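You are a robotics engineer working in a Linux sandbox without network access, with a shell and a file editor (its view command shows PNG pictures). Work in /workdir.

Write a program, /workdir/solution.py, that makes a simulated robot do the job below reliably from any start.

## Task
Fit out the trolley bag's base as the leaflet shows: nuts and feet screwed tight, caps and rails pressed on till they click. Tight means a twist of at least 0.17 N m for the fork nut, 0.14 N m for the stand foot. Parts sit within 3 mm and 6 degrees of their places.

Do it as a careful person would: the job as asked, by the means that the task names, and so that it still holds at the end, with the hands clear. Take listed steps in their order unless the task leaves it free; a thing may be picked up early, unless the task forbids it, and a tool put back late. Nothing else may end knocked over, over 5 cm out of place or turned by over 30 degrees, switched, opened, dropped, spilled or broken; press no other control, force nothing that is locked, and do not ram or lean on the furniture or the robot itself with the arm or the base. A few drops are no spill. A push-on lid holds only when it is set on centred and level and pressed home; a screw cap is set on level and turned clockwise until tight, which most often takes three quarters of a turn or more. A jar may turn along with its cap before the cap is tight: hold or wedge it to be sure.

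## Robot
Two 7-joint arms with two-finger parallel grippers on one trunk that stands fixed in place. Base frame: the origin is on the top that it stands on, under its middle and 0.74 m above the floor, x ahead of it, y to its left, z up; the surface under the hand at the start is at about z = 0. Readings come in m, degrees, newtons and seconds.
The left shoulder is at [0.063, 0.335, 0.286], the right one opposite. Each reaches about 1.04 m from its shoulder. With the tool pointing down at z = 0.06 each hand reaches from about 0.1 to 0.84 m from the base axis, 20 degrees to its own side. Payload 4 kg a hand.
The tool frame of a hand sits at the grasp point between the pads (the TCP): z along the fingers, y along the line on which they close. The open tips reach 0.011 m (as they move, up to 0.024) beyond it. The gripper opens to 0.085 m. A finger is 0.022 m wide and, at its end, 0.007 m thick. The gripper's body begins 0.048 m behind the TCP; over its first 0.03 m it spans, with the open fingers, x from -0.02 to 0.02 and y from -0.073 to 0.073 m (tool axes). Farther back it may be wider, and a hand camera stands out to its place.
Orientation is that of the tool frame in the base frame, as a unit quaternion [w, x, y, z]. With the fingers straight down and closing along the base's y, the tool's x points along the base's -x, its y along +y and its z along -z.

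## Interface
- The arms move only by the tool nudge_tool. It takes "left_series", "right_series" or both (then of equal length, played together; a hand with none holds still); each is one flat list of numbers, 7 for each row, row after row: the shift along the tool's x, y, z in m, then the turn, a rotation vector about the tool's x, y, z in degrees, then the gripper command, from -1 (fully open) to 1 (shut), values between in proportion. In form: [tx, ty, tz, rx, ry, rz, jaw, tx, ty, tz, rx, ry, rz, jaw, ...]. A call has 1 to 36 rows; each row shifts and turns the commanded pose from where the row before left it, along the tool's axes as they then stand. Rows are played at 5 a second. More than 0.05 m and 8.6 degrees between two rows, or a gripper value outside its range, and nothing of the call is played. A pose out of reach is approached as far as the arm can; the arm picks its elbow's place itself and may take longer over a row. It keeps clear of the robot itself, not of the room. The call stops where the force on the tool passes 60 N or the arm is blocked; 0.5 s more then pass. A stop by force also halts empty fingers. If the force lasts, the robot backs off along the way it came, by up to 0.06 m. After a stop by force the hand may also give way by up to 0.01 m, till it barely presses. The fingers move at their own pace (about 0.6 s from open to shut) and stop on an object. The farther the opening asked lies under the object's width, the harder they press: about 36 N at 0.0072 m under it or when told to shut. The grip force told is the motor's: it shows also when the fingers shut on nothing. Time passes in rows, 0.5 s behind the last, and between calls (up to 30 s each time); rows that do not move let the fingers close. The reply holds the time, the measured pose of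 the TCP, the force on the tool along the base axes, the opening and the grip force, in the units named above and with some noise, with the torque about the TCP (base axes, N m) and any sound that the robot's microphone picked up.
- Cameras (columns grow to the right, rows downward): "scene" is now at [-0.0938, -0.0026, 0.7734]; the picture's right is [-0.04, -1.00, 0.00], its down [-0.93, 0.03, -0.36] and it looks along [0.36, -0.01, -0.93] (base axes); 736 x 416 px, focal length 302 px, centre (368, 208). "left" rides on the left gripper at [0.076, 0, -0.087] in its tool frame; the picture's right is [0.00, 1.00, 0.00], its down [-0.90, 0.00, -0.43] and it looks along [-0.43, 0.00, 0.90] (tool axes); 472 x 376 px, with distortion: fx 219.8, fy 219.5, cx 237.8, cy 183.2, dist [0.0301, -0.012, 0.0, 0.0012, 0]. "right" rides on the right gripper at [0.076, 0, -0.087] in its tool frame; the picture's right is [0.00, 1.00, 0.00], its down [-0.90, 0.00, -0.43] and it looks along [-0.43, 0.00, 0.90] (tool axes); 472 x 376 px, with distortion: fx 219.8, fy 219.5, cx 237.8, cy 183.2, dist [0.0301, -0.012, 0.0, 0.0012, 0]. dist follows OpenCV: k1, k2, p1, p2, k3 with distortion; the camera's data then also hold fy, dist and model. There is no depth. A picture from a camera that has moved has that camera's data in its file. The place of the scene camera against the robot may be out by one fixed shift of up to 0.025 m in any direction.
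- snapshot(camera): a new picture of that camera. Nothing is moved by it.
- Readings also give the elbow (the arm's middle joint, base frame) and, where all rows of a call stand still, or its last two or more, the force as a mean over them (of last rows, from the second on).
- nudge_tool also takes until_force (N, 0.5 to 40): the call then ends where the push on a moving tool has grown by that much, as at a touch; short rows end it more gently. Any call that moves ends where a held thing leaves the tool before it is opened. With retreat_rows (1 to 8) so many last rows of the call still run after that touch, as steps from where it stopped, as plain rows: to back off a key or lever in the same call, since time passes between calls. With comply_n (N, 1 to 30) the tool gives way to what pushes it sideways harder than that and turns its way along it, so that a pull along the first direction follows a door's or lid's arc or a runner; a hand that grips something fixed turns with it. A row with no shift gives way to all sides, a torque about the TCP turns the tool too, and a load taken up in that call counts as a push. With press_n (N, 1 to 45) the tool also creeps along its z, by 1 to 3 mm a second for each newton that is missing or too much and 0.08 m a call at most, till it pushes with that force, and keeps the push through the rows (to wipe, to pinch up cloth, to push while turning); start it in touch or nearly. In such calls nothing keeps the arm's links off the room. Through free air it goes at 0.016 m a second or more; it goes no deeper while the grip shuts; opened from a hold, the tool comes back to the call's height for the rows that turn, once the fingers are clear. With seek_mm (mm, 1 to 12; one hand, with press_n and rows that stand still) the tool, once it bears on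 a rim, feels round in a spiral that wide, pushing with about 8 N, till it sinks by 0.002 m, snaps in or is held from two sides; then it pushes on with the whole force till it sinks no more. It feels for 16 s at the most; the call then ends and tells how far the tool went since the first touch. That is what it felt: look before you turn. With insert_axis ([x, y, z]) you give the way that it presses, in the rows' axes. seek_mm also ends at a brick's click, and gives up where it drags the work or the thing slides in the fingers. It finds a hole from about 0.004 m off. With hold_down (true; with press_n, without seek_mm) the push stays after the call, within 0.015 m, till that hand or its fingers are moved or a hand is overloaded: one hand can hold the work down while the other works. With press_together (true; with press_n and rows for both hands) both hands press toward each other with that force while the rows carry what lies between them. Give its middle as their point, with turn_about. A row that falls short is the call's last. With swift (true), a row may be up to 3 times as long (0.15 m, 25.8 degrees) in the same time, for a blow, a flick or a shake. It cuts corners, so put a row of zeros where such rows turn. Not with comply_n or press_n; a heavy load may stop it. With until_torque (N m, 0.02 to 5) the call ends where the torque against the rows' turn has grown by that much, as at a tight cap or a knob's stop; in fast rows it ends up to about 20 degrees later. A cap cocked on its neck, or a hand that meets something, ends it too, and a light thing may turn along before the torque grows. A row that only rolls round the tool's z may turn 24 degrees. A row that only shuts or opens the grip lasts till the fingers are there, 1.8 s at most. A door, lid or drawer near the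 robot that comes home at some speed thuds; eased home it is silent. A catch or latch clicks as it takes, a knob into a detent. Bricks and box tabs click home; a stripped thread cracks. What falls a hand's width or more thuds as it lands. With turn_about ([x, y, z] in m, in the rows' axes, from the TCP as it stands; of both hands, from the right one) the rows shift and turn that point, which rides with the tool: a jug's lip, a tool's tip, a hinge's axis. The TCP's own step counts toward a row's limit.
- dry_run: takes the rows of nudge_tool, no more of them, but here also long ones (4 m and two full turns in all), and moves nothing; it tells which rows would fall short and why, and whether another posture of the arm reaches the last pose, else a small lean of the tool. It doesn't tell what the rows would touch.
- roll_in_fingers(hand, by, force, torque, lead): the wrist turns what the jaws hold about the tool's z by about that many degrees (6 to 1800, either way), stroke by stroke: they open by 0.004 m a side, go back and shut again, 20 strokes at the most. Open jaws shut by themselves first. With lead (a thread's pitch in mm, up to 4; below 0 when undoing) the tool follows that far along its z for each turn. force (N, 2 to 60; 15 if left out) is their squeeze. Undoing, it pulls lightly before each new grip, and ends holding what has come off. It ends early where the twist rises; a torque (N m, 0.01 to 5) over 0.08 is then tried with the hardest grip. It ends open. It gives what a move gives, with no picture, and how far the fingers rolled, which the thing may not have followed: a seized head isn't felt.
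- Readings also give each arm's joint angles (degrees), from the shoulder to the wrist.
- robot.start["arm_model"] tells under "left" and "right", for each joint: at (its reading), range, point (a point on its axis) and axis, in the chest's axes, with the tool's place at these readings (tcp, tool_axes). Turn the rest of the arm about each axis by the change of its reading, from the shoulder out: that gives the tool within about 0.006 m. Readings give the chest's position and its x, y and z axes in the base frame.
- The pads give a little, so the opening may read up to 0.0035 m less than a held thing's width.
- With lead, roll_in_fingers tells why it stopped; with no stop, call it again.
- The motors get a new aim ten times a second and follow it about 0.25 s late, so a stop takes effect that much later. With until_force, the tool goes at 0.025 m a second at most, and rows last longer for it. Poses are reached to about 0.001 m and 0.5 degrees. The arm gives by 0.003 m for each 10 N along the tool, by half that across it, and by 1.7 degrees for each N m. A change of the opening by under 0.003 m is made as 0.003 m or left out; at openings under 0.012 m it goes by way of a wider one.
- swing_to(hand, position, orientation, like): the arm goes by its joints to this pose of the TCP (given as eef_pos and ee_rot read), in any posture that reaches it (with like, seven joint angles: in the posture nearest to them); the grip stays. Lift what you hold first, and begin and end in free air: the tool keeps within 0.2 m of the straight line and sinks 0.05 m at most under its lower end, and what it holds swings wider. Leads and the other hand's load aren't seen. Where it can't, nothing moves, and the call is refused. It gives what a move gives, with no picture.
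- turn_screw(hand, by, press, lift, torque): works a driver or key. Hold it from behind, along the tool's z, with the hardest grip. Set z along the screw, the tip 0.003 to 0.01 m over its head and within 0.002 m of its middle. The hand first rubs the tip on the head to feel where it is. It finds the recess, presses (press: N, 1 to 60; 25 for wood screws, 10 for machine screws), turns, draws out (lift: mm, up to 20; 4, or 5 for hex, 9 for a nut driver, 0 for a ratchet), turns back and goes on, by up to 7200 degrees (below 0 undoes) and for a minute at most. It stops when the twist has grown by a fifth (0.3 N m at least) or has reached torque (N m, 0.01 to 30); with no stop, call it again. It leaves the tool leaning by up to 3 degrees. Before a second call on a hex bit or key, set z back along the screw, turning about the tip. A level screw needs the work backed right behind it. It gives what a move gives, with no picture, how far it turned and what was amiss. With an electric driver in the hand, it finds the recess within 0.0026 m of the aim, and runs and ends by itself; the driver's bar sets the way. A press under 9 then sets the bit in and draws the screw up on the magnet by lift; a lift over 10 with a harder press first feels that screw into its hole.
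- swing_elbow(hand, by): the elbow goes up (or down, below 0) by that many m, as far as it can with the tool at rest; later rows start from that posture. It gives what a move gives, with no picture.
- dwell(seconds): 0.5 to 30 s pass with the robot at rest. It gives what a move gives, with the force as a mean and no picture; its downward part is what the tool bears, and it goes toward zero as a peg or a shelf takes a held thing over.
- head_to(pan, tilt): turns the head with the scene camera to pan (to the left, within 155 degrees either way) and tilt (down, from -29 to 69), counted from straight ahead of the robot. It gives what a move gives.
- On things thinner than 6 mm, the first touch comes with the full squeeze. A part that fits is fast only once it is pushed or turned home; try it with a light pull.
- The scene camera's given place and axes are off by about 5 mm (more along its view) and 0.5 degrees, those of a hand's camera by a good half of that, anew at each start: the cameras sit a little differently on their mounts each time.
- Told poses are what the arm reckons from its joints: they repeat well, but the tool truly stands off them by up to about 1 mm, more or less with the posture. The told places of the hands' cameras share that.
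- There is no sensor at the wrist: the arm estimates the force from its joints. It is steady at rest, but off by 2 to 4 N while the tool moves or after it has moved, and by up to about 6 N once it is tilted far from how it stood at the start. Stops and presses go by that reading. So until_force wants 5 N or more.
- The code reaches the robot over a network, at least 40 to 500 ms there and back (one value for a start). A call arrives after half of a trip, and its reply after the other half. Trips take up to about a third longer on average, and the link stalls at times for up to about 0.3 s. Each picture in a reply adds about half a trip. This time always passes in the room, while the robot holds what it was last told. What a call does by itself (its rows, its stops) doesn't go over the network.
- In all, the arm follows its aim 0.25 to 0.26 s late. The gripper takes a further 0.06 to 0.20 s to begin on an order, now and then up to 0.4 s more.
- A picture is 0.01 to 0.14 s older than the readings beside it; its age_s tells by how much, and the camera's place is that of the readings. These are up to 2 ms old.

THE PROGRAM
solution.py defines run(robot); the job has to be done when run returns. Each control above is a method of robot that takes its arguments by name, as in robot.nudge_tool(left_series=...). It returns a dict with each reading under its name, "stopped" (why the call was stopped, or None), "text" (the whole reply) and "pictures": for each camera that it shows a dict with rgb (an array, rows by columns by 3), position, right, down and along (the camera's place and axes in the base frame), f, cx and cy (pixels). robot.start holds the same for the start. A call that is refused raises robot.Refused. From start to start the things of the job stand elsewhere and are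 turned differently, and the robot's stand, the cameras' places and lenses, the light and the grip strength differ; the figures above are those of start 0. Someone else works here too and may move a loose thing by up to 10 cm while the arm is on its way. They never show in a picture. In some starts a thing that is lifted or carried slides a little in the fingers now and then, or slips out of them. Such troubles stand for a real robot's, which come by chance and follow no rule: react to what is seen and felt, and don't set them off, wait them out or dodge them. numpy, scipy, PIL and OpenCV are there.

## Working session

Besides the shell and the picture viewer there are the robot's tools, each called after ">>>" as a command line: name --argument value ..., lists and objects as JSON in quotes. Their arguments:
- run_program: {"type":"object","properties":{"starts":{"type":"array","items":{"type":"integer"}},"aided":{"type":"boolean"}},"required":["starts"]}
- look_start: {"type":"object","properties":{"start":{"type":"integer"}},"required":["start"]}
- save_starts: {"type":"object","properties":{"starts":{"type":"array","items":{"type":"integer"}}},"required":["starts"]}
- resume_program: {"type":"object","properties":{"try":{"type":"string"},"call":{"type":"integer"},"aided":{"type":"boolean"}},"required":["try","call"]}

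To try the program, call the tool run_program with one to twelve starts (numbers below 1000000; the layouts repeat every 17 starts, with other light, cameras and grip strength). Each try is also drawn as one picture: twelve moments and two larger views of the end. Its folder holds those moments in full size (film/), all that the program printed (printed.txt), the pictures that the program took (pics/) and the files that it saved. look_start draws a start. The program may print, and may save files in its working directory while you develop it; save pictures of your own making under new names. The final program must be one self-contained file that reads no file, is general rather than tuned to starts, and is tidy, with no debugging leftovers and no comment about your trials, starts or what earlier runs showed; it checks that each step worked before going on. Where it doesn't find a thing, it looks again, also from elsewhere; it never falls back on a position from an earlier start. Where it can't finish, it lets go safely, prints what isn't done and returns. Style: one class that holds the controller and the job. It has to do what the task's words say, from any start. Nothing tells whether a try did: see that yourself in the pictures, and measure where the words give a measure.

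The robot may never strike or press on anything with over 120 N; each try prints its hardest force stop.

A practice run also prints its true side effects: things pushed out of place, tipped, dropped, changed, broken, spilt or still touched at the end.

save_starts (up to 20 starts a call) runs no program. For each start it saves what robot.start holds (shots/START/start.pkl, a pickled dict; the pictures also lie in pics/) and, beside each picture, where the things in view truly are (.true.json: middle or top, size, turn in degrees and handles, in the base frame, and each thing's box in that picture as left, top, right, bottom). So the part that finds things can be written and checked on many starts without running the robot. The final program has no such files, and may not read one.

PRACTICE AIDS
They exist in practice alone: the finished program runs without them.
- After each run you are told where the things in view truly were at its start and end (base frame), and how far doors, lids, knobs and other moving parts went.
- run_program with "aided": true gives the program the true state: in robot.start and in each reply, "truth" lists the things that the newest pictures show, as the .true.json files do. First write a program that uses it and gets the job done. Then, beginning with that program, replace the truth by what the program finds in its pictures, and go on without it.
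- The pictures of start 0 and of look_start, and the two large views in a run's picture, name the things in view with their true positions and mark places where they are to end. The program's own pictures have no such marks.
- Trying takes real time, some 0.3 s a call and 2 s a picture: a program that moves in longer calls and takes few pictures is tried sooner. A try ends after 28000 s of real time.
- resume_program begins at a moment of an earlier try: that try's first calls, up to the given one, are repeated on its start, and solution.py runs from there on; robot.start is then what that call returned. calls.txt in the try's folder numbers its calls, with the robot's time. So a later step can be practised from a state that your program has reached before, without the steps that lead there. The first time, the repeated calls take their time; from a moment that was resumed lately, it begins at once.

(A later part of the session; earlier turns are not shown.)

>>> run_program --starts '[51,52,58,60,65,59,67,61,54,57,56,63]' --aided true

```text
start 51: the program ran to its end; ended at 1795 s after 589 calls; force stops 0; side effects: none; picture: runs/024_start51/film.png
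truly, at the start (base frame, m): grab handle middle [0.442, -0.302, 0.026], turned 163.0 degrees; wheel fork middle [0.461, 0.282, 0.033], turned 100.0 degrees; trolley wheel middle [0.455, 0.085, 0.037], turned -29.0 degrees; axle pin middle [0.32, 0.208, 0.027], turned -180.0 degrees; wheel fork middle [0.341, -0.495, 0.024], turned -87.0 degrees; trolley wheel middle [0.455, -0.245, 0.037], turned -29.0 degrees; axle pin middle [0.321, -0.367, 0.027], turned 0.0 degrees; fork nut middle [0.061, 0.093, 0.008], turned 124.0 degrees; axle cap middle [0.267, 0.23, 0.026], turned 180.0 degrees; skid rail middle [0.392, 0.21, 0.018], turned 79.0 degrees; stand foot middle [0.06, 0.215, 0.031], turned -76.0 degrees; handle cap middle [0.187, 0.1, 0.016], turned 127.0 degrees; axle cap middle [0.267, -0.39, 0.026], turned 0.0 degrees; skid rail middle [0.349, 0.311, 0.016], turned -23.0 degrees; stand foot middle [0.235, -0.288, 0.04], turned -95.0 degrees; handle cap middle [0.227, -0.356, 0.016], turned -14.0 degrees
truly, at the end (base frame, m): grab handle middle [0.225, -0.079, 0.054], turned -90.0 degrees; wheel fork middle [0.329, -0.188, 0.061], turned -90.0 degrees; trolley wheel middle [0.352, 0.029, 0.072], turned -180.0 degrees; axle pin middle [0.352, 0.03, 0.072], turned -180.0 degrees; wheel fork middle [0.329, 0.028, 0.061], turned -90.0 degrees; trolley wheel middle [0.352, -0.188, 0.072], turned 180.0 degrees; axle pin middle [0.352, -0.19, 0.072], turned 0.0 degrees; fork nut middle [0.296, -0.188, 0.051], turned 47.0 degrees; axle cap middle [0.353, 0.0, 0.072], turned -180.0 degrees; skid rail middle [0.324, -0.038, 0.046], turned 90.0 degrees; stand foot middle [0.224, -0.188, 0.068], turned -88.0 degrees; handle cap middle [0.225, -0.032, 0.05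], turned 101.0 degrees; fork nut middle [0.297, 0.028, 0.051], turned 31.0 degrees; axle cap middle [0.352, -0.16, 0.072], turned 180.0 degrees; skid rail middle [0.324, -0.122, 0.046], turned 90.0 degrees; stand foot middle [0.225, 0.028, 0.068], turned -63.0 degrees
+++++++++++++++++ 1795

start 52: the program ran to its end; ended at 1544 s after 551 calls; force stops 0; side effects: none; picture: runs/024_start52/film.png
truly, at the start (base frame, m): grab handle middle [0.385, -0.428, 0.026], turned -84.0 degrees; wheel fork middle [0.437, 0.155, 0.033], turned -90.0 degrees; trolley wheel middle [0.455, 0.085, 0.037], turned 8.0 degrees; axle pin middle [0.32, 0.208, 0.027], turned -180.0 degrees; wheel fork middle [0.471, -0.445, 0.033], turned 89.0 degrees; trolley wheel middle [0.455, -0.245, 0.037], turned 7.0 degrees; axle pin middle [0.321, -0.367, 0.027], turned 0.0 degrees; fork nut middle [0.127, 0.207, 0.008], turned 142.0 degrees; axle cap middle [0.267, 0.23, 0.026], turned 180.0 degrees; skid rail middle [0.374, 0.308, 0.016], turned 123.0 degrees; stand foot middle [0.241, 0.093, 0.04], turned 6.0 degrees; handle cap middle [0.279, 0.147, 0.016], turned 79.0 degrees; fork nut middle [0.224, -0.417, 0.017], turned -34.0 degrees; axle cap middle [0.267, -0.39, 0.026], turned 0.0 degrees; skid rail middle [0.361, 0.194, 0.018], turned 175.0 degrees; stand foot middle [0.071, -0.208, 0.031], turned -136.0 degrees
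truly, at the end (base frame, m): grab handle middle [0.225, -0.08, 0.054], turned -90.0 degrees; wheel fork middle [0.329, 0.028, 0.061], turned -90.0 degrees; trolley wheel middle [0.352, 0.028, 0.072], turned -180.0 degrees; axle pin middle [0.352, 0.03, 0.072], turned 180.0 degrees; wheel fork middle [0.329, -0.188, 0.061], turned -90.0 degrees; trolley wheel middle [0.352, -0.187, 0.072], turned 180.0 degrees; axle pin middle [0.352, -0.19, 0.072], turned 0.0 degrees; fork nut middle [0.296, 0.028, 0.051], turned 119.0 degrees; axle cap middle [0.352, -0.161, 0.072], turned 0.0 degrees; skid rail middle [0.323, -0.122, 0.046], turned 90.0 degrees; stand foot middle [0.224, -0.188, 0.068], turned -2.0 degrees; handle cap middle [0.224, -0.032, 0.05], turned 43.0 degrees; fork nut middle [0.296, -0.188, 0.051], turned -3.0 degrees; axle cap middle [0.352, 0.001, 0.072], turned 0.0 degrees; skid rail middle [0.323, -0.038, 0.046], turned 90.0 degrees; stand foot middle [0.224, 0.028, 0.068], turned -153.0 degrees
+++++++++++++++++ 1544

start 58: the program ran to its end; ended at 1446 s after 529 calls; force stops 0; side effects: none; picture: runs/024_start58/film.png
truly, at the start (base frame, m): grab handle middle [0.432, -0.244, 0.026], turned -19.0 degrees; wheel fork middle [0.437, 0.255, 0.033], turned -90.0 degrees; trolley wheel middle [0.455, 0.185, 0.037], turned -38.0 degrees; axle pin middle [0.32, 0.308, 0.027], turned -180.0 degrees; wheel fork middle [0.315, -0.437, 0.024], turned 72.0 degrees; trolley wheel middle [0.455, -0.145, 0.037], turned -38.0 degrees; axle pin middle [0.321, -0.267, 0.027], turned 0.0 degrees; fork nut middle [0.225, 0.357, 0.017], turned -96.0 degrees; axle cap middle [0.267, 0.33, 0.026], turned 180.0 degrees; skid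 rail middle [0.393, 0.397, 0.018], turned 5.0 degrees; stand foot middle [0.051, 0.198, 0.031], turned 36.0 degrees; handle cap middle [0.185, 0.316, 0.016], turned -166.0 degrees; fork nut middle [0.186, -0.431, 0.008], turned 24.0 degrees; axle cap middle [0.267, -0.29, 0.026], turned 0.0 degrees; skid rail middle [0.309, 0.403, 0.017], turned 162.0 degrees; stand foot middle [0.114, -0.125, 0.031], turned 143.0 degrees
truly, at the end (base frame, m): grab handle middle [0.225, 0.02, 0.054], turned -90.0 degrees; wheel fork middle [0.33, -0.088, 0.061], turned -90.0 degrees; trolley wheel middle [0.352, 0.127, 0.072], turned -179.0 degrees; wheel fork middle [0.329, 0.128, 0.061], turned -90.0 degrees; trolley wheel middle [0.353, -0.088, 0.072], turned 1.0 degrees; fork nut middle [0.296, 0.128, 0.051], turned -135.0 degrees; axle cap middle [0.353, -0.061, 0.072], turned 0.0 degrees; skid rail middle [0.323, 0.062, 0.046], turned -90.0 degrees; stand foot middle [0.224, 0.128, 0.068], turned 24.0 degrees; handle cap middle [0.224, 0.068, 0.05], turned -123.0 degrees; fork nut middle [0.297, -0.088, 0.051], turned 55.0 degrees; axle cap middle [0.353, 0.1, 0.072], turned 0.0 degrees; skid rail middle [0.323, -0.022, 0.046], turned 90.0 degrees; stand foot middle [0.225, -0.088, 0.068], turned 177.0 degrees; handle cap middle [0.224, -0.028, 0.05], turned -62.0 degrees; lining middle [0.129, -0.706, 0.015], its own corners [[0.091, -0.736, 0.001], [0.041, -0.669, 0.001], [0.092, -0.667, 0.028], [0.211, -0.781, 0.001]], 31% lying open
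+++++++++++++++++ 1446

start 60: the program ran to its end; ended at 1508 s after 548 calls; force stops 0; side effects: none; picture: runs/024_start60/film.png
truly, at the start (base frame, m): grab handle middle [0.408, -0.375, 0.024], turned 132.0 degrees; wheel fork middle [0.437, 0.255, 0.033], turned -90.0 degrees; trolley wheel middle [0.455, 0.185, 0.037], turned -27.0 degrees; axle pin middle [0.32, 0.308, 0.027], turned -180.0 degrees; wheel fork middle [0.439, -0.231, 0.033], turned 36.0 degrees; trolley wheel middle [0.455, -0.145, 0.037], turned -28.0 degrees; axle pin middle [0.321, -0.267, 0.027], turned 0.0 degrees; fork nut middle [0.236, 0.208, 0.017], turned 138.0 degrees; axle cap middle [0.267, 0.33, 0.026], turned 180.0 degrees; skid rail middle [0.393, 0.384, 0.018], turned 71.0 degrees; stand foot middle [0.181, 0.215, 0.04], turned -113.0 degrees; handle cap middle [0.133, 0.188, 0.007], turned -9.0 degrees; fork nut middle [0.125, -0.248, 0.008], turned 93.0 degrees; axle cap middle [0.267, -0.29, 0.026], turned 0.0 degrees; skid rail middle [0.398, 0.312, 0.018], turned 84.0 degrees; stand foot middle [0.125, -0.14, 0.031], turned 39.0 degrees
truly, at the end (base frame, m): grab handle middle [0.224, 0.021, 0.054], turned -90.0 degrees; wheel fork middle [0.329, -0.088, 0.061], turned -90.0 degrees; trolley wheel middle [0.351, 0.129, 0.072], turned 0.0 degrees; axle pin middle [0.351, -0.09, 0.072], turned 1.0 degrees; wheel fork middle [0.328, 0.128, 0.061], turned -90.0 degrees; trolley wheel middle [0.352, -0.087, 0.072], turned -180.0 degrees; fork nut middle [0.296, 0.128, 0.051], turned 107.0 degrees; axle cap middle [0.351, -0.06, 0.072], turned 0.0 degrees; skid rail middle [0.323, -0.022, 0.046], turned 90.0 degrees; stand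 foot middle [0.224, 0.128, 0.068], turned -103.0 degrees; handle cap middle [0.224, 0.068, 0.05], turned 51.0 degrees; fork nut middle [0.296, -0.088, 0.051], turned 73.0 degrees; axle cap middle [0.351, 0.101, 0.072], turned 0.0 degrees; skid rail middle [0.323, 0.062, 0.046], turned 90.0 degrees; stand foot middle [0.224, -0.088, 0.068], turned 71.0 degrees; handle cap middle [0.224, -0.028, 0.05], turned 99.0 degrees
+++++++++++++++++ 1508

start 65: the program ran to its end; ended at 1656 s after 654 calls; force stops 0; side effects: none; picture: runs/024_start65/film.png
truly, at the start (base frame, m): grab handle middle [0.393, -0.115, 0.026], turned -59.0 degrees; wheel fork middle [0.437, 0.455, 0.033], turned -90.0 degrees; trolley wheel middle [0.455, 0.385, 0.037], turned -46.0 degrees; axle pin middle [0.32, 0.508, 0.027], turned -180.0 degrees; wheel fork middle [0.484, -0.044, 0.033], turned -163.0 degrees; trolley wheel middle [0.455, 0.055, 0.037], turned -46.0 degrees; axle pin middle [0.32, -0.068, 0.027], turned 0.0 degrees; fork nut middle [0.258, 0.574, 0.017], turned -92.0 degrees; axle cap middle [0.267, 0.53, 0.026], turned 180.0 degrees; skid rail middle [0.435, 0.599, 0.018], turned 101.0 degrees; stand foot middle [0.238, 0.446, 0.04], turned -50.0 degrees; fork nut middle [0.117, -0.098, 0.008], turned -173.0 degrees; axle cap middle [0.267, -0.09, 0.026], turned 0.0 degrees; skid rail middle [0.44, 0.515, 0.018], turned -90.0 degrees; stand foot middle [0.272, 0.008, 0.04], turned 66.0 degrees; handle cap middle [0.186, -0.144, 0.016], turned 79.0 degrees
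truly, at the end (base frame, m): grab handle middle [0.224, 0.221, 0.054], turned 90.0 degrees; wheel fork middle [0.329, 0.329, 0.061], turned -90.0 degrees; trolley wheel middle [0.351, 0.112, 0.072], turned -1.0 degrees; axle pin middle [0.351, 0.111, 0.072], turned -1.0 degrees; wheel fork middle [0.328, 0.113, 0.061], turned -91.0 degrees; trolley wheel middle [0.352, 0.328, 0.072], turned 0.0 degrees; fork nut middle [0.296, 0.112, 0.051], turned 144.0 degrees; axle cap middle [0.351, 0.14, 0.072], turned -1.0 degrees; skid rail middle [0.323, 0.178, 0.046], turned 90.0 degrees; stand foot middle [0.224, 0.113, 0.068], turned -108.0 degrees; handle cap middle [0.224, 0.173, 0.05], turned -17.0 degrees; fork nut middle [0.296, 0.328, 0.051], turned -131.0 degrees; axle cap middle [0.352, 0.3, 0.072], turned 180.0 degrees; skid rail middle [0.323, 0.262, 0.046], turned 90.0 degrees; stand foot middle [0.224, 0.329, 0.068], turned 45.0 degrees; handle cap middle [0.224, 0.269, 0.05], turned 140.0 degrees
+++++++++++++++++ 1656

start 59: the program ran to its end; ended at 1661 s after 583 calls; force stops 0; side effects: none; picture: runs/024_start59/film.png
truly, at the start (base frame, m): grab handle middle [0.377, -0.271, 0.025], turned 97.0 degrees; wheel fork middle [0.437, 0.355, 0.033], turned -90.0 degrees; trolley wheel middle [0.455, 0.285, 0.037], turned -61.0 degrees; axle pin middle [0.32, 0.408, 0.027], turned -180.0 degrees; wheel fork middle [0.458, -0.118, 0.033], turned -90.0 degrees; trolley wheel middle [0.455, -0.045, 0.037], turned -62.0 degrees; axle pin middle [0.32, -0.168, 0.027], turned 0.0 degrees; fork nut middle [0.151, 0.299, 0.008], turned 98.0 degrees; axle cap middle [0.267, 0.43, 0.026], turned 180.0 degrees; skid rail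 middle [0.395, 0.487, 0.018], turned 133.0 degrees; stand foot middle [0.132, 0.373, 0.016], turned -90.0 degrees; handle cap middle [0.231, 0.512, 0.008], turned 175.0 degrees; fork nut middle [0.134, -0.212, 0.008], turned 150.0 degrees; axle cap middle [0.267, -0.19, 0.026], turned 0.0 degrees; skid rail middle [0.44, 0.415, 0.018], turned -90.0 degrees; stand foot middle [0.252, -0.075, 0.04], turned 130.0 degrees
truly, at the end (base frame, m): grab handle middle [0.225, 0.119, 0.054], turned -90.0 degrees; wheel fork middle [0.33, 0.012, 0.061], turned -89.0 degrees; trolley wheel middle [0.353, 0.013, 0.072], turned 1.0 degrees; wheel fork middle [0.33, 0.228, 0.061], turned -90.0 degrees; trolley wheel middle [0.353, 0.227, 0.072], turned 0.0 degrees; axle pin middle [0.353, 0.01, 0.072], turned 1.0 degrees; fork nut middle [0.297, 0.012, 0.051], turned 46.0 degrees; axle cap middle [0.352, 0.04, 0.072], turned -179.0 degrees; skid rail middle [0.324, 0.078, 0.046], turned 90.0 degrees; stand foot middle [0.225, 0.012, 0.068], turned 157.0 degrees; handle cap middle [0.225, 0.072, 0.05], turned 127.0 degrees; fork nut middle [0.297, 0.228, 0.051], turned 135.0 degrees; axle cap middle [0.353, 0.2, 0.072], turned -180.0 degrees; skid rail middle [0.324, 0.162, 0.046], turned -90.0 degrees; stand foot middle [0.225, 0.228, 0.068], turned 168.0 degrees; handle cap middle [0.225, 0.168, 0.05], turned 152.0 degrees
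+++++++++++++++++ 1661

start 67: the program ran to its end; ended at 1681 s after 635 calls; force stops 0; side effects: none; picture: runs/024_start67/film.png
truly, at the start (base frame, m): grab handle middle [0.391, -0.334, 0.024], turned -97.0 degrees; wheel fork middle [0.451, 0.343, 0.033], turned 176.0 degrees; trolley wheel middle [0.405, 0.235, 0.037], turned -24.0 degrees; axle pin middle [0.27, 0.358, 0.027], turned -180.0 degrees; wheel fork middle [0.33, -0.169, 0.033], turned -14.0 degrees; trolley wheel middle [0.405, -0.095, 0.037], turned -24.0 degrees; axle pin middle [0.271, -0.217, 0.027], turned 0.0 degrees; axle cap middle [0.217, 0.38, 0.026], turned 180.0 degrees; skid rail middle [0.39, 0.415, 0.018], turned -90.0 degrees; stand foot middle [0.2, 0.327, 0.04], turned 93.0 degrees; handle cap middle [0.114, 0.246, 0.008], turned 79.0 degrees; fork nut middle [0.108, -0.264, 0.012], turned 89.0 degrees; axle cap middle [0.217, -0.24, 0.026], turned 0.0 degrees; skid rail middle [0.308, 0.344, 0.018], turned -177.0 degrees; stand foot middle [0.14, -0.123, 0.04], turned -169.0 degrees; handle cap middle [0.063, -0.256, 0.007], turned -52.0 degrees
truly, at the end (base frame, m): grab handle middle [0.175, 0.07, 0.054], turned -90.0 degrees; wheel fork middle [0.279, -0.038, 0.061], turned -90.0 degrees; trolley wheel middle [0.302, -0.039, 0.072], turned 180.0 degrees; wheel fork middle [0.279, 0.178, 0.061], turned -90.0 degrees; trolley wheel middle [0.302, 0.178, 0.072], turned 180.0 degrees; axle pin middle [0.302, 0.18, 0.072], turned 0.0 degrees; fork nut middle [0.246, 0.178, 0.051], turned -103.0 degrees; axle cap middle [0.302, -0.011, 0.072], turned 180.0 degrees; skid rail middle [0.273, 0.112, 0.046], turned -90.0 degrees; stand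 foot middle [0.174, 0.178, 0.068], turned 142.0 degrees; handle cap middle [0.174, 0.022, 0.05], turned 39.0 degrees; fork nut middle [0.246, -0.038, 0.051], turned 17.0 degrees; axle cap middle [0.302, 0.15, 0.072], turned 180.0 degrees; skid rail middle [0.273, 0.028, 0.046], turned 90.0 degrees; stand foot middle [0.174, -0.038, 0.068], turned -145.0 degrees; handle cap middle [0.174, 0.118, 0.05], turned -12.0 degrees
+++++++++++++++++ 1681

start 61: the program ran to its end; ended at 1869 s after 713 calls; force stops 0; side effects: none; picture: runs/024_start61/film.png
truly, at the start (base frame, m): grab handle middle [0.469, -0.377, 0.024], turned 102.0 degrees; wheel fork middle [0.309, 0.242, 0.033], turned -92.0 degrees; trolley wheel middle [0.455, 0.185, 0.037], turned -8.0 degrees; axle pin middle [0.32, 0.308, 0.027], turned -180.0 degrees; wheel fork middle [0.437, -0.215, 0.033], turned -90.0 degrees; trolley wheel middle [0.455, -0.145, 0.037], turned -8.0 degrees; axle pin middle [0.321, -0.267, 0.027], turned 0.0 degrees; fork nut middle [0.291, 0.387, 0.017], turned -120.0 degrees; axle cap middle [0.267, 0.33, 0.026], turned 180.0 degrees; skid rail middle [0.351, 0.406, 0.017], turned -165.0 degrees; stand foot middle [0.189, 0.358, 0.04], turned 163.0 degrees; handle cap middle [0.158, 0.285, 0.008], turned -60.0 degrees; fork nut middle [0.205, -0.342, 0.017], turned 118.0 degrees; axle cap middle [0.267, -0.29, 0.026], turned 0.0 degrees; skid rail middle [0.421, 0.318, 0.018], turned 92.0 degrees; stand foot middle [0.265, -0.237, 0.04], turned 26.0 degrees
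truly, at the end (base frame, m): grab handle middle [0.224, 0.02, 0.054], turned -90.0 degrees; wheel fork middle [0.329, -0.088, 0.061], turned -90.0 degrees; trolley wheel middle [0.352, -0.087, 0.072], turned -180.0 degrees; wheel fork middle [0.329, 0.128, 0.061], turned -90.0 degrees; trolley wheel middle [0.351, 0.127, 0.072], turned 180.0 degrees; axle pin middle [0.352, -0.089, 0.072], turned 0.0 degrees; fork nut middle [0.296, -0.088, 0.051], turned -35.0 degrees; axle cap middle [0.352, -0.06, 0.072], turned 180.0 degrees; skid rail middle [0.323, -0.022, 0.046], turned 90.0 degrees; stand foot middle [0.224, -0.088, 0.068], turned -110.0 degrees; handle cap middle [0.224, -0.028, 0.05], turned -22.0 degrees; fork nut middle [0.296, 0.128, 0.051], turned 48.0 degrees; axle cap middle [0.351, 0.1, 0.072], turned 180.0 degrees; skid rail middle [0.323, 0.062, 0.046], turned 90.0 degrees; stand foot middle [0.224, 0.128, 0.068], turned 105.0 degrees; handle cap middle [0.224, 0.068, 0.05], turned -4.0 degrees
+++++++++++++++++ 1869

start 54: the program ran to its end; ended at 1683 s after 577 calls; force stops 0; side effects: none; picture: runs/024_start54/film.png
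truly, at the start (base frame, m): grab handle middle [0.367, -0.009, 0.026], turned -94.0 degrees; wheel fork middle [0.464, 0.484, 0.033], turned -24.0 degrees; trolley wheel middle [0.455, 0.385, 0.037], turned -17.0 degrees; axle pin middle [0.32, 0.508, 0.027], turned -180.0 degrees; wheel fork middle [0.345, -0.241, 0.024], turned 100.0 degrees; trolley wheel middle [0.455, 0.055, 0.037], turned -17.0 degrees; axle pin middle [0.32, -0.068, 0.027], turned 0.0 degrees; fork nut middle [0.244, 0.469, 0.017], turned -54.0 degrees; axle cap middle [0.267, 0.53, 0.026], turned 180.0 degrees; skid rail middle [0.415, 0.599, 0.018], turned 144.0 degrees; fork nut middle [0.131, -0.143, 0.008], turned 21.0 degrees; axle cap middle [0.267, -0.09, 0.026], turned 0.0 degrees; skid rail middle [0.522, 0.605, 0.009], turned -162.0 degrees; stand foot middle [0.184, 0.037, 0.04], turned 47.0 degrees; handle cap middle [0.192, -0.049, 0.016], turned -36.0 degrees; trolley pan middle [0.29, 0.22, 0.034], turned -90.0 degrees
truly, at the end (base frame, m): grab handle middle [0.225, 0.221, 0.054], turned 90.0 degrees; wheel fork middle [0.33, 0.329, 0.061], turned -90.0 degrees; trolley wheel middle [0.352, 0.114, 0.072], turned 0.0 degrees; axle pin middle [0.352, 0.111, 0.072], turned 0.0 degrees; wheel fork middle [0.33, 0.113, 0.061], turned -90.0 degrees; trolley wheel middle [0.353, 0.329, 0.072], turned 0.0 degrees; fork nut middle [0.297, 0.113, 0.051], turned -101.0 degrees; axle cap middle [0.352, 0.141, 0.072], turned 0.0 degrees; skid rail middle [0.324, 0.263, 0.046], turned 90.0 degrees; stand foot middle [0.225, 0.113, 0.068], turned -126.0 degrees; handle cap middle [0.225, 0.173, 0.05], turned 57.0 degrees; fork nut middle [0.297, 0.329, 0.051], turned 79.0 degrees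; axle cap middle [0.353, 0.301, 0.072], turned -180.0 degrees; skid rail middle [0.324, 0.179, 0.046], turned 90.0 degrees; stand foot middle [0.225, 0.329, 0.068], turned 110.0 degrees; handle cap middle [0.225, 0.269, 0.05], turned -78.0 degrees
+++++++++++++++++ 1682

start 57: the program ran to its end; ended at 1573 s after 533 calls; force stops 0; side effects: none; picture: runs/024_start57/film.png
truly, at the start (base frame, m): grab handle middle [0.437, -0.332, 0.026], turned 171.0 degrees; wheel fork middle [0.438, 0.261, 0.033], turned -74.0 degrees; trolley wheel middle [0.455, 0.185, 0.037], turned -126.0 degrees; axle pin middle [0.32, 0.308, 0.027], turned -180.0 degrees; wheel fork middle [0.45, -0.228, 0.033], turned -141.0 degrees; trolley wheel middle [0.455, -0.145, 0.037], turned -126.0 degrees; axle pin middle [0.321, -0.267, 0.027], turned 0.0 degrees; fork nut middle [0.283, 0.391, 0.017], turned -105.0 degrees; axle cap middle [0.267, 0.33, 0.026], turned 180.0 degrees; skid rail middle [0.481, 0.381, 0.018], turned -52.0 degrees; stand foot middle [0.075, 0.185, 0.031], turned -85.0 degrees; handle cap middle [0.204, 0.292, 0.016], turned 2.0 degrees; fork nut middle [0.16, -0.289, 0.012], turned 87.0 degrees; axle cap middle [0.267, -0.29, 0.026], turned 0.0 degrees; skid rail middle [0.44, 0.315, 0.018], turned -90.0 degrees; stand foot middle [0.124, -0.1, 0.031], turned -172.0 degrees
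truly, at the end (base frame, m): grab handle middle [0.225, 0.021, 0.054], turned -90.0 degrees; wheel fork middle [0.329, -0.088, 0.061], turned -90.0 degrees; trolley wheel middle [0.352, -0.087, 0.072], turned 180.0 degrees; wheel fork middle [0.33, 0.128, 0.061], turned -90.0 degrees; trolley wheel middle [0.353, 0.127, 0.072], turned 180.0 degrees; axle pin middle [0.352, -0.09, 0.072], turned 0.0 degrees; fork nut middle [0.296, 0.128, 0.051], turned -133.0 degrees; axle cap middle [0.352, -0.06, 0.072], turned 180.0 degrees; skid rail middle [0.323, 0.062, 0.046], turned -90.0 degrees; stand foot middle [0.224, -0.088, 0.068], turned -157.0 degrees; handle cap middle [0.224, 0.068, 0.05], turned 43.0 degrees; fork nut middle [0.296, -0.088, 0.051], turned 126.0 degrees; axle cap middle [0.353, 0.1, 0.072], turned 180.0 degrees; skid rail middle [0.323, -0.022, 0.046], turned -90.0 degrees; stand foot middle [0.224, 0.128, 0.068], turned -159.0 degrees; handle cap middle [0.224, -0.028, 0.05], turned 108.0 degrees
+++++++++++++++++ 1573

start 56: the program ran to its end; ended at 1563 s after 609 calls; force stops 0; side effects: none; picture: runs/024_start56/film.png
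truly, at the start (base frame, m): grab handle middle [0.287, -0.386, 0.023], turned -41.0 degrees; wheel fork middle [0.492, 0.301, 0.033], turned -23.0 degrees; trolley wheel middle [0.455, 0.185, 0.037], turned -86.0 degrees; axle pin middle [0.32, 0.308, 0.027], turned -180.0 degrees; wheel fork middle [0.469, -0.306, 0.033], turned -28.0 degrees; trolley wheel middle [0.455, -0.145, 0.037], turned -86.0 degrees; axle pin middle [0.321, -0.267, 0.027], turned 0.0 degrees; fork nut middle [0.166, 0.402, 0.012], turned 104.0 degrees; axle cap middle [0.267, 0.33, 0.026], turned 180.0 degrees; skid rail middle [0.512, 0.389, 0.016], turned 108.0 degrees; stand foot middle [0.137, 0.233, 0.031], turned 18.0 degrees; handle cap middle [0.292, 0.203, 0.016], turned 89.0 degrees; fork nut middle [0.102, -0.25, 0.008], turned -90.0 degrees; axle cap middle [0.267, -0.29, 0.026], turned 0.0 degrees; skid rail middle [0.375, 0.35, 0.018], turned -158.0 degrees; stand foot middle [0.123, -0.106, 0.031], turned -24.0 degrees
truly, at the end (base frame, m): grab handle middle [0.224, 0.019, 0.054], turned 90.0 degrees; wheel fork middle [0.329, -0.089, 0.061], turned -90.0 degrees; trolley wheel middle [0.352, -0.089, 0.072], turned 0.0 degrees; axle pin middle [0.352, -0.091, 0.072], turned 0.0 degrees; wheel fork middle [0.328, 0.127, 0.061], turned -90.0 degrees; trolley wheel middle [0.352, 0.127, 0.072], turned 180.0 degrees; fork nut middle [0.296, -0.089, 0.051], turned -9.0 degrees; axle cap middle [0.351, 0.099, 0.072], turned 0.0 degrees; skid rail middle [0.323, -0.023, 0.046], turned 90.0 degrees; stand foot middle [0.224, -0.089, 0.068], turned 40.0 degrees; handle cap middle [0.224, 0.067, 0.05], turned 99.0 degrees; fork nut middle [0.296, 0.127, 0.051], turned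 -120.0 degrees; axle cap middle [0.352, -0.061, 0.072], turned 0.0 degrees; skid rail middle [0.323, 0.061, 0.046], turned 90.0 degrees; stand foot middle [0.224, 0.127, 0.068], turned 52.0 degrees; handle cap middle [0.224, -0.029, 0.05], turned 168.0 degrees
+++++++++++++++++ 1563

start 63: the program ran to its end; ended at 1571 s after 575 calls; force stops 0; side effects: none; picture: runs/024_start63/film.png
truly, at the start (base frame, m): grab handle middle [0.382, -0.22, 0.026], turned 4.0 degrees; wheel fork middle [0.387, 0.305, 0.033], turned -90.0 degrees; trolley wheel middle [0.405, 0.235, 0.037], turned -40.0 degrees; axle pin middle [0.27, 0.358, 0.027], turned -180.0 degrees; wheel fork middle [0.329, -0.342, 0.029], turned -69.0 degrees; trolley wheel middle [0.405, -0.095, 0.037], turned -40.0 degrees; axle pin middle [0.271, -0.217, 0.027], turned 0.0 degrees; fork nut middle [0.017, 0.41, 0.008], turned -50.0 degrees; axle cap middle [0.217, 0.38, 0.026], turned 180.0 degrees; skid rail middle [0.458, 0.449, 0.017], turned -105.0 degrees; stand foot middle [0.206, 0.436, 0.04], turned -147.0 degrees; handle cap middle [0.235, 0.297, 0.016], turned 65.0 degrees; fork nut middle [0.097, -0.203, 0.008], turned 59.0 degrees; axle cap middle [0.217, -0.24, 0.026], turned 0.0 degrees; skid rail middle [0.39, 0.365, 0.018], turned -90.0 degrees; stand foot middle [0.148, -0.136, 0.04], turned -57.0 degrees
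truly, at the end (base frame, m): grab handle middle [0.175, 0.069, 0.054], turned -90.0 degrees; wheel fork middle [0.28, -0.039, 0.061], turned -90.0 degrees; trolley wheel middle [0.303, 0.177, 0.072], turned 0.0 degrees; axle pin middle [0.303, -0.04, 0.072], turned -180.0 degrees; wheel fork middle [0.28, 0.177, 0.061], turned -90.0 degrees; trolley wheel middle [0.303, -0.038, 0.072], turned -180.0 degrees; fork nut middle [0.247, -0.039, 0.051], turned 150.0 degrees; axle cap middle [0.303, -0.011, 0.072], turned -180.0 degrees; skid rail middle [0.274, 0.027, 0.046], turned -90.0 degrees; stand foot middle [0.175, -0.039, 0.068], turned 153.0 degrees; handle cap middle [0.175, 0.117, 0.05], turned 137.0 degrees; fork nut middle [0.247, 0.177, 0.051], turned 23.0 degrees; axle cap middle [0.302, 0.149, 0.072], turned 180.0 degrees; skid rail middle [0.274, 0.111, 0.046], turned -90.0 degrees; stand foot middle [0.175, 0.177, 0.068], turned 4.0 degrees; handle cap middle [0.175, 0.021, 0.05], turned 43.0 degrees
+++++++++++++++++ 1571
```

```bash
cd /workdir && python3 bad.py 024 2>&1 | cut -c1-220 | head -120
```

```text
024_start51
   fork nut L: [71]r8 stage [92]r STOP T:slipped out of the fin [105]r s6 c0
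   axle pin R: [247]r s48 s46 s48 s-1 c0
   skid rail R: [452]r15 stage notake [457]noplan [471]l7 s1 snap c-0
024_start52
   axle pin R: [212]l notake [216]l5 notake [220]r s-0 c0
   stand foot L: [325]r notake [332]l s4 c0
   stand foot R: [358]noplan T:no stand foot can be t [358]l8 stage [378]l s4 c1
   skid rail L: [403]l s11 s4 snap c0
024_start54
   wheel fork R: [48]l slid s3 s2 c-0
   fork nut L: [74]l s17 s7 c0
   wheel R: [170]l s0 c6 NO [191]s0 c-0
   skid rail R: [428]l stage thud T:slipped out of the fin [444]l s2 snap c-0
   grab handle L: [469]r thud T:slipped out of the fin [482]r s-0 c0
024_start56
   axle pin L: [206]l slid s48 s48 s20 s48 s49 s49 s49 s48 s48 s48 s48 s48 s48 s48 s47 s48 T:doesn't go into its pl [297]l s1 c0
   axle pin R: [324]l notake [327]l5 s-1 c0
024_start59
   fork nut L: [71]l notake [83]l notake [87]l s7 c0
   stand foot R: [357]noplan T:no stand foot can be t [357]l45 stage [379]l40 stage notake [391]l40 stage [415]l s5 c1
024_start60
   axle pin R: [214]r15 s48 s48 s15 s48 s48 s47 s16 s49 s46 s-0 c0
024_start61
   fork nut R: [97]l8 stage notake [109]l notake [113]l8 stage STOP T:slipped out of the fin [123]l23 stage STOP T:slipped out of the fin [145]l15 stage notake [153]l40 stage notake [156]l37 stage [179]l s9 c0
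   axle pin L: [258]l s50 s49 s50 s1 c0
   axle cap L: [321]l slid s-0 s-1 snap c69
   skid rail L: [466]l s9 s3 snap c0
   grab handle L: [520]r12 stage [541]r s5 s5 s5 s5 slid s1 c-0
024_start63
   fork nut R: [97]l12 stage notake [101]r13 stage notake [105]l35 stage notake [112]l30 stage [138]l s6 c0
024_start65
   fork nut L: [71]l s18 s8 c0
   axle pin R: [196]l s48 s48 s46 s48 s48 s48 s37 s48 s47 s16 s48 s16 s48 s48 s30 s49 T:doesn't go into its pl [287]l slid s1 c-0
   skid rail L: [460]noplan T:no skid rail can be ta [460]l s0 snap c-0
   skid rail R: [487]l thud T:slipped out of the fin [500]l STOP T:slipped out of the fin [512]l s2 snap c-0
024_start67
   wheel fork R: [47]l notake [55]noplan T:no wheel fork can be t [57]l stage notake [61]l10 slid s1 c0
   fork nut L: [93]l56 s16 s6 c0
   fork nut R: [123]l27 stage slid [143]r37 stage notake [151]r27 stage [172]r s8 c0
   stand foot L: [400]r notake [404]r s5 c0
   skid rail R: [477]l notake [489]l notake [493]l s2 snap c-0
   handle cap L: [541]l23 stage refused [562]l slid s2 snap c0
```

```bash
cd /workdir && cat mk.sh && ./mk.sh && wc solution.py && grep -n '#D\|self\.log\|traceback\|Dbg\|truth\|open(' solution.py; python3 -m py_compile solution.py && echo ok
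```

```text
#!/bin/sh
# mk.sh [eN]: the program alone, or with the debugging layer and an experiment behind it
if [ -z "$1" ]; then cat src/[a-z]_*.py | grep -v '#D$' > solution.py; else cat src/[a-y]_*.py dev/armconst.py dev/dbg.py dev/$1.py > solution.py; fi
  2154  14049 113766 solution.py
ok
```

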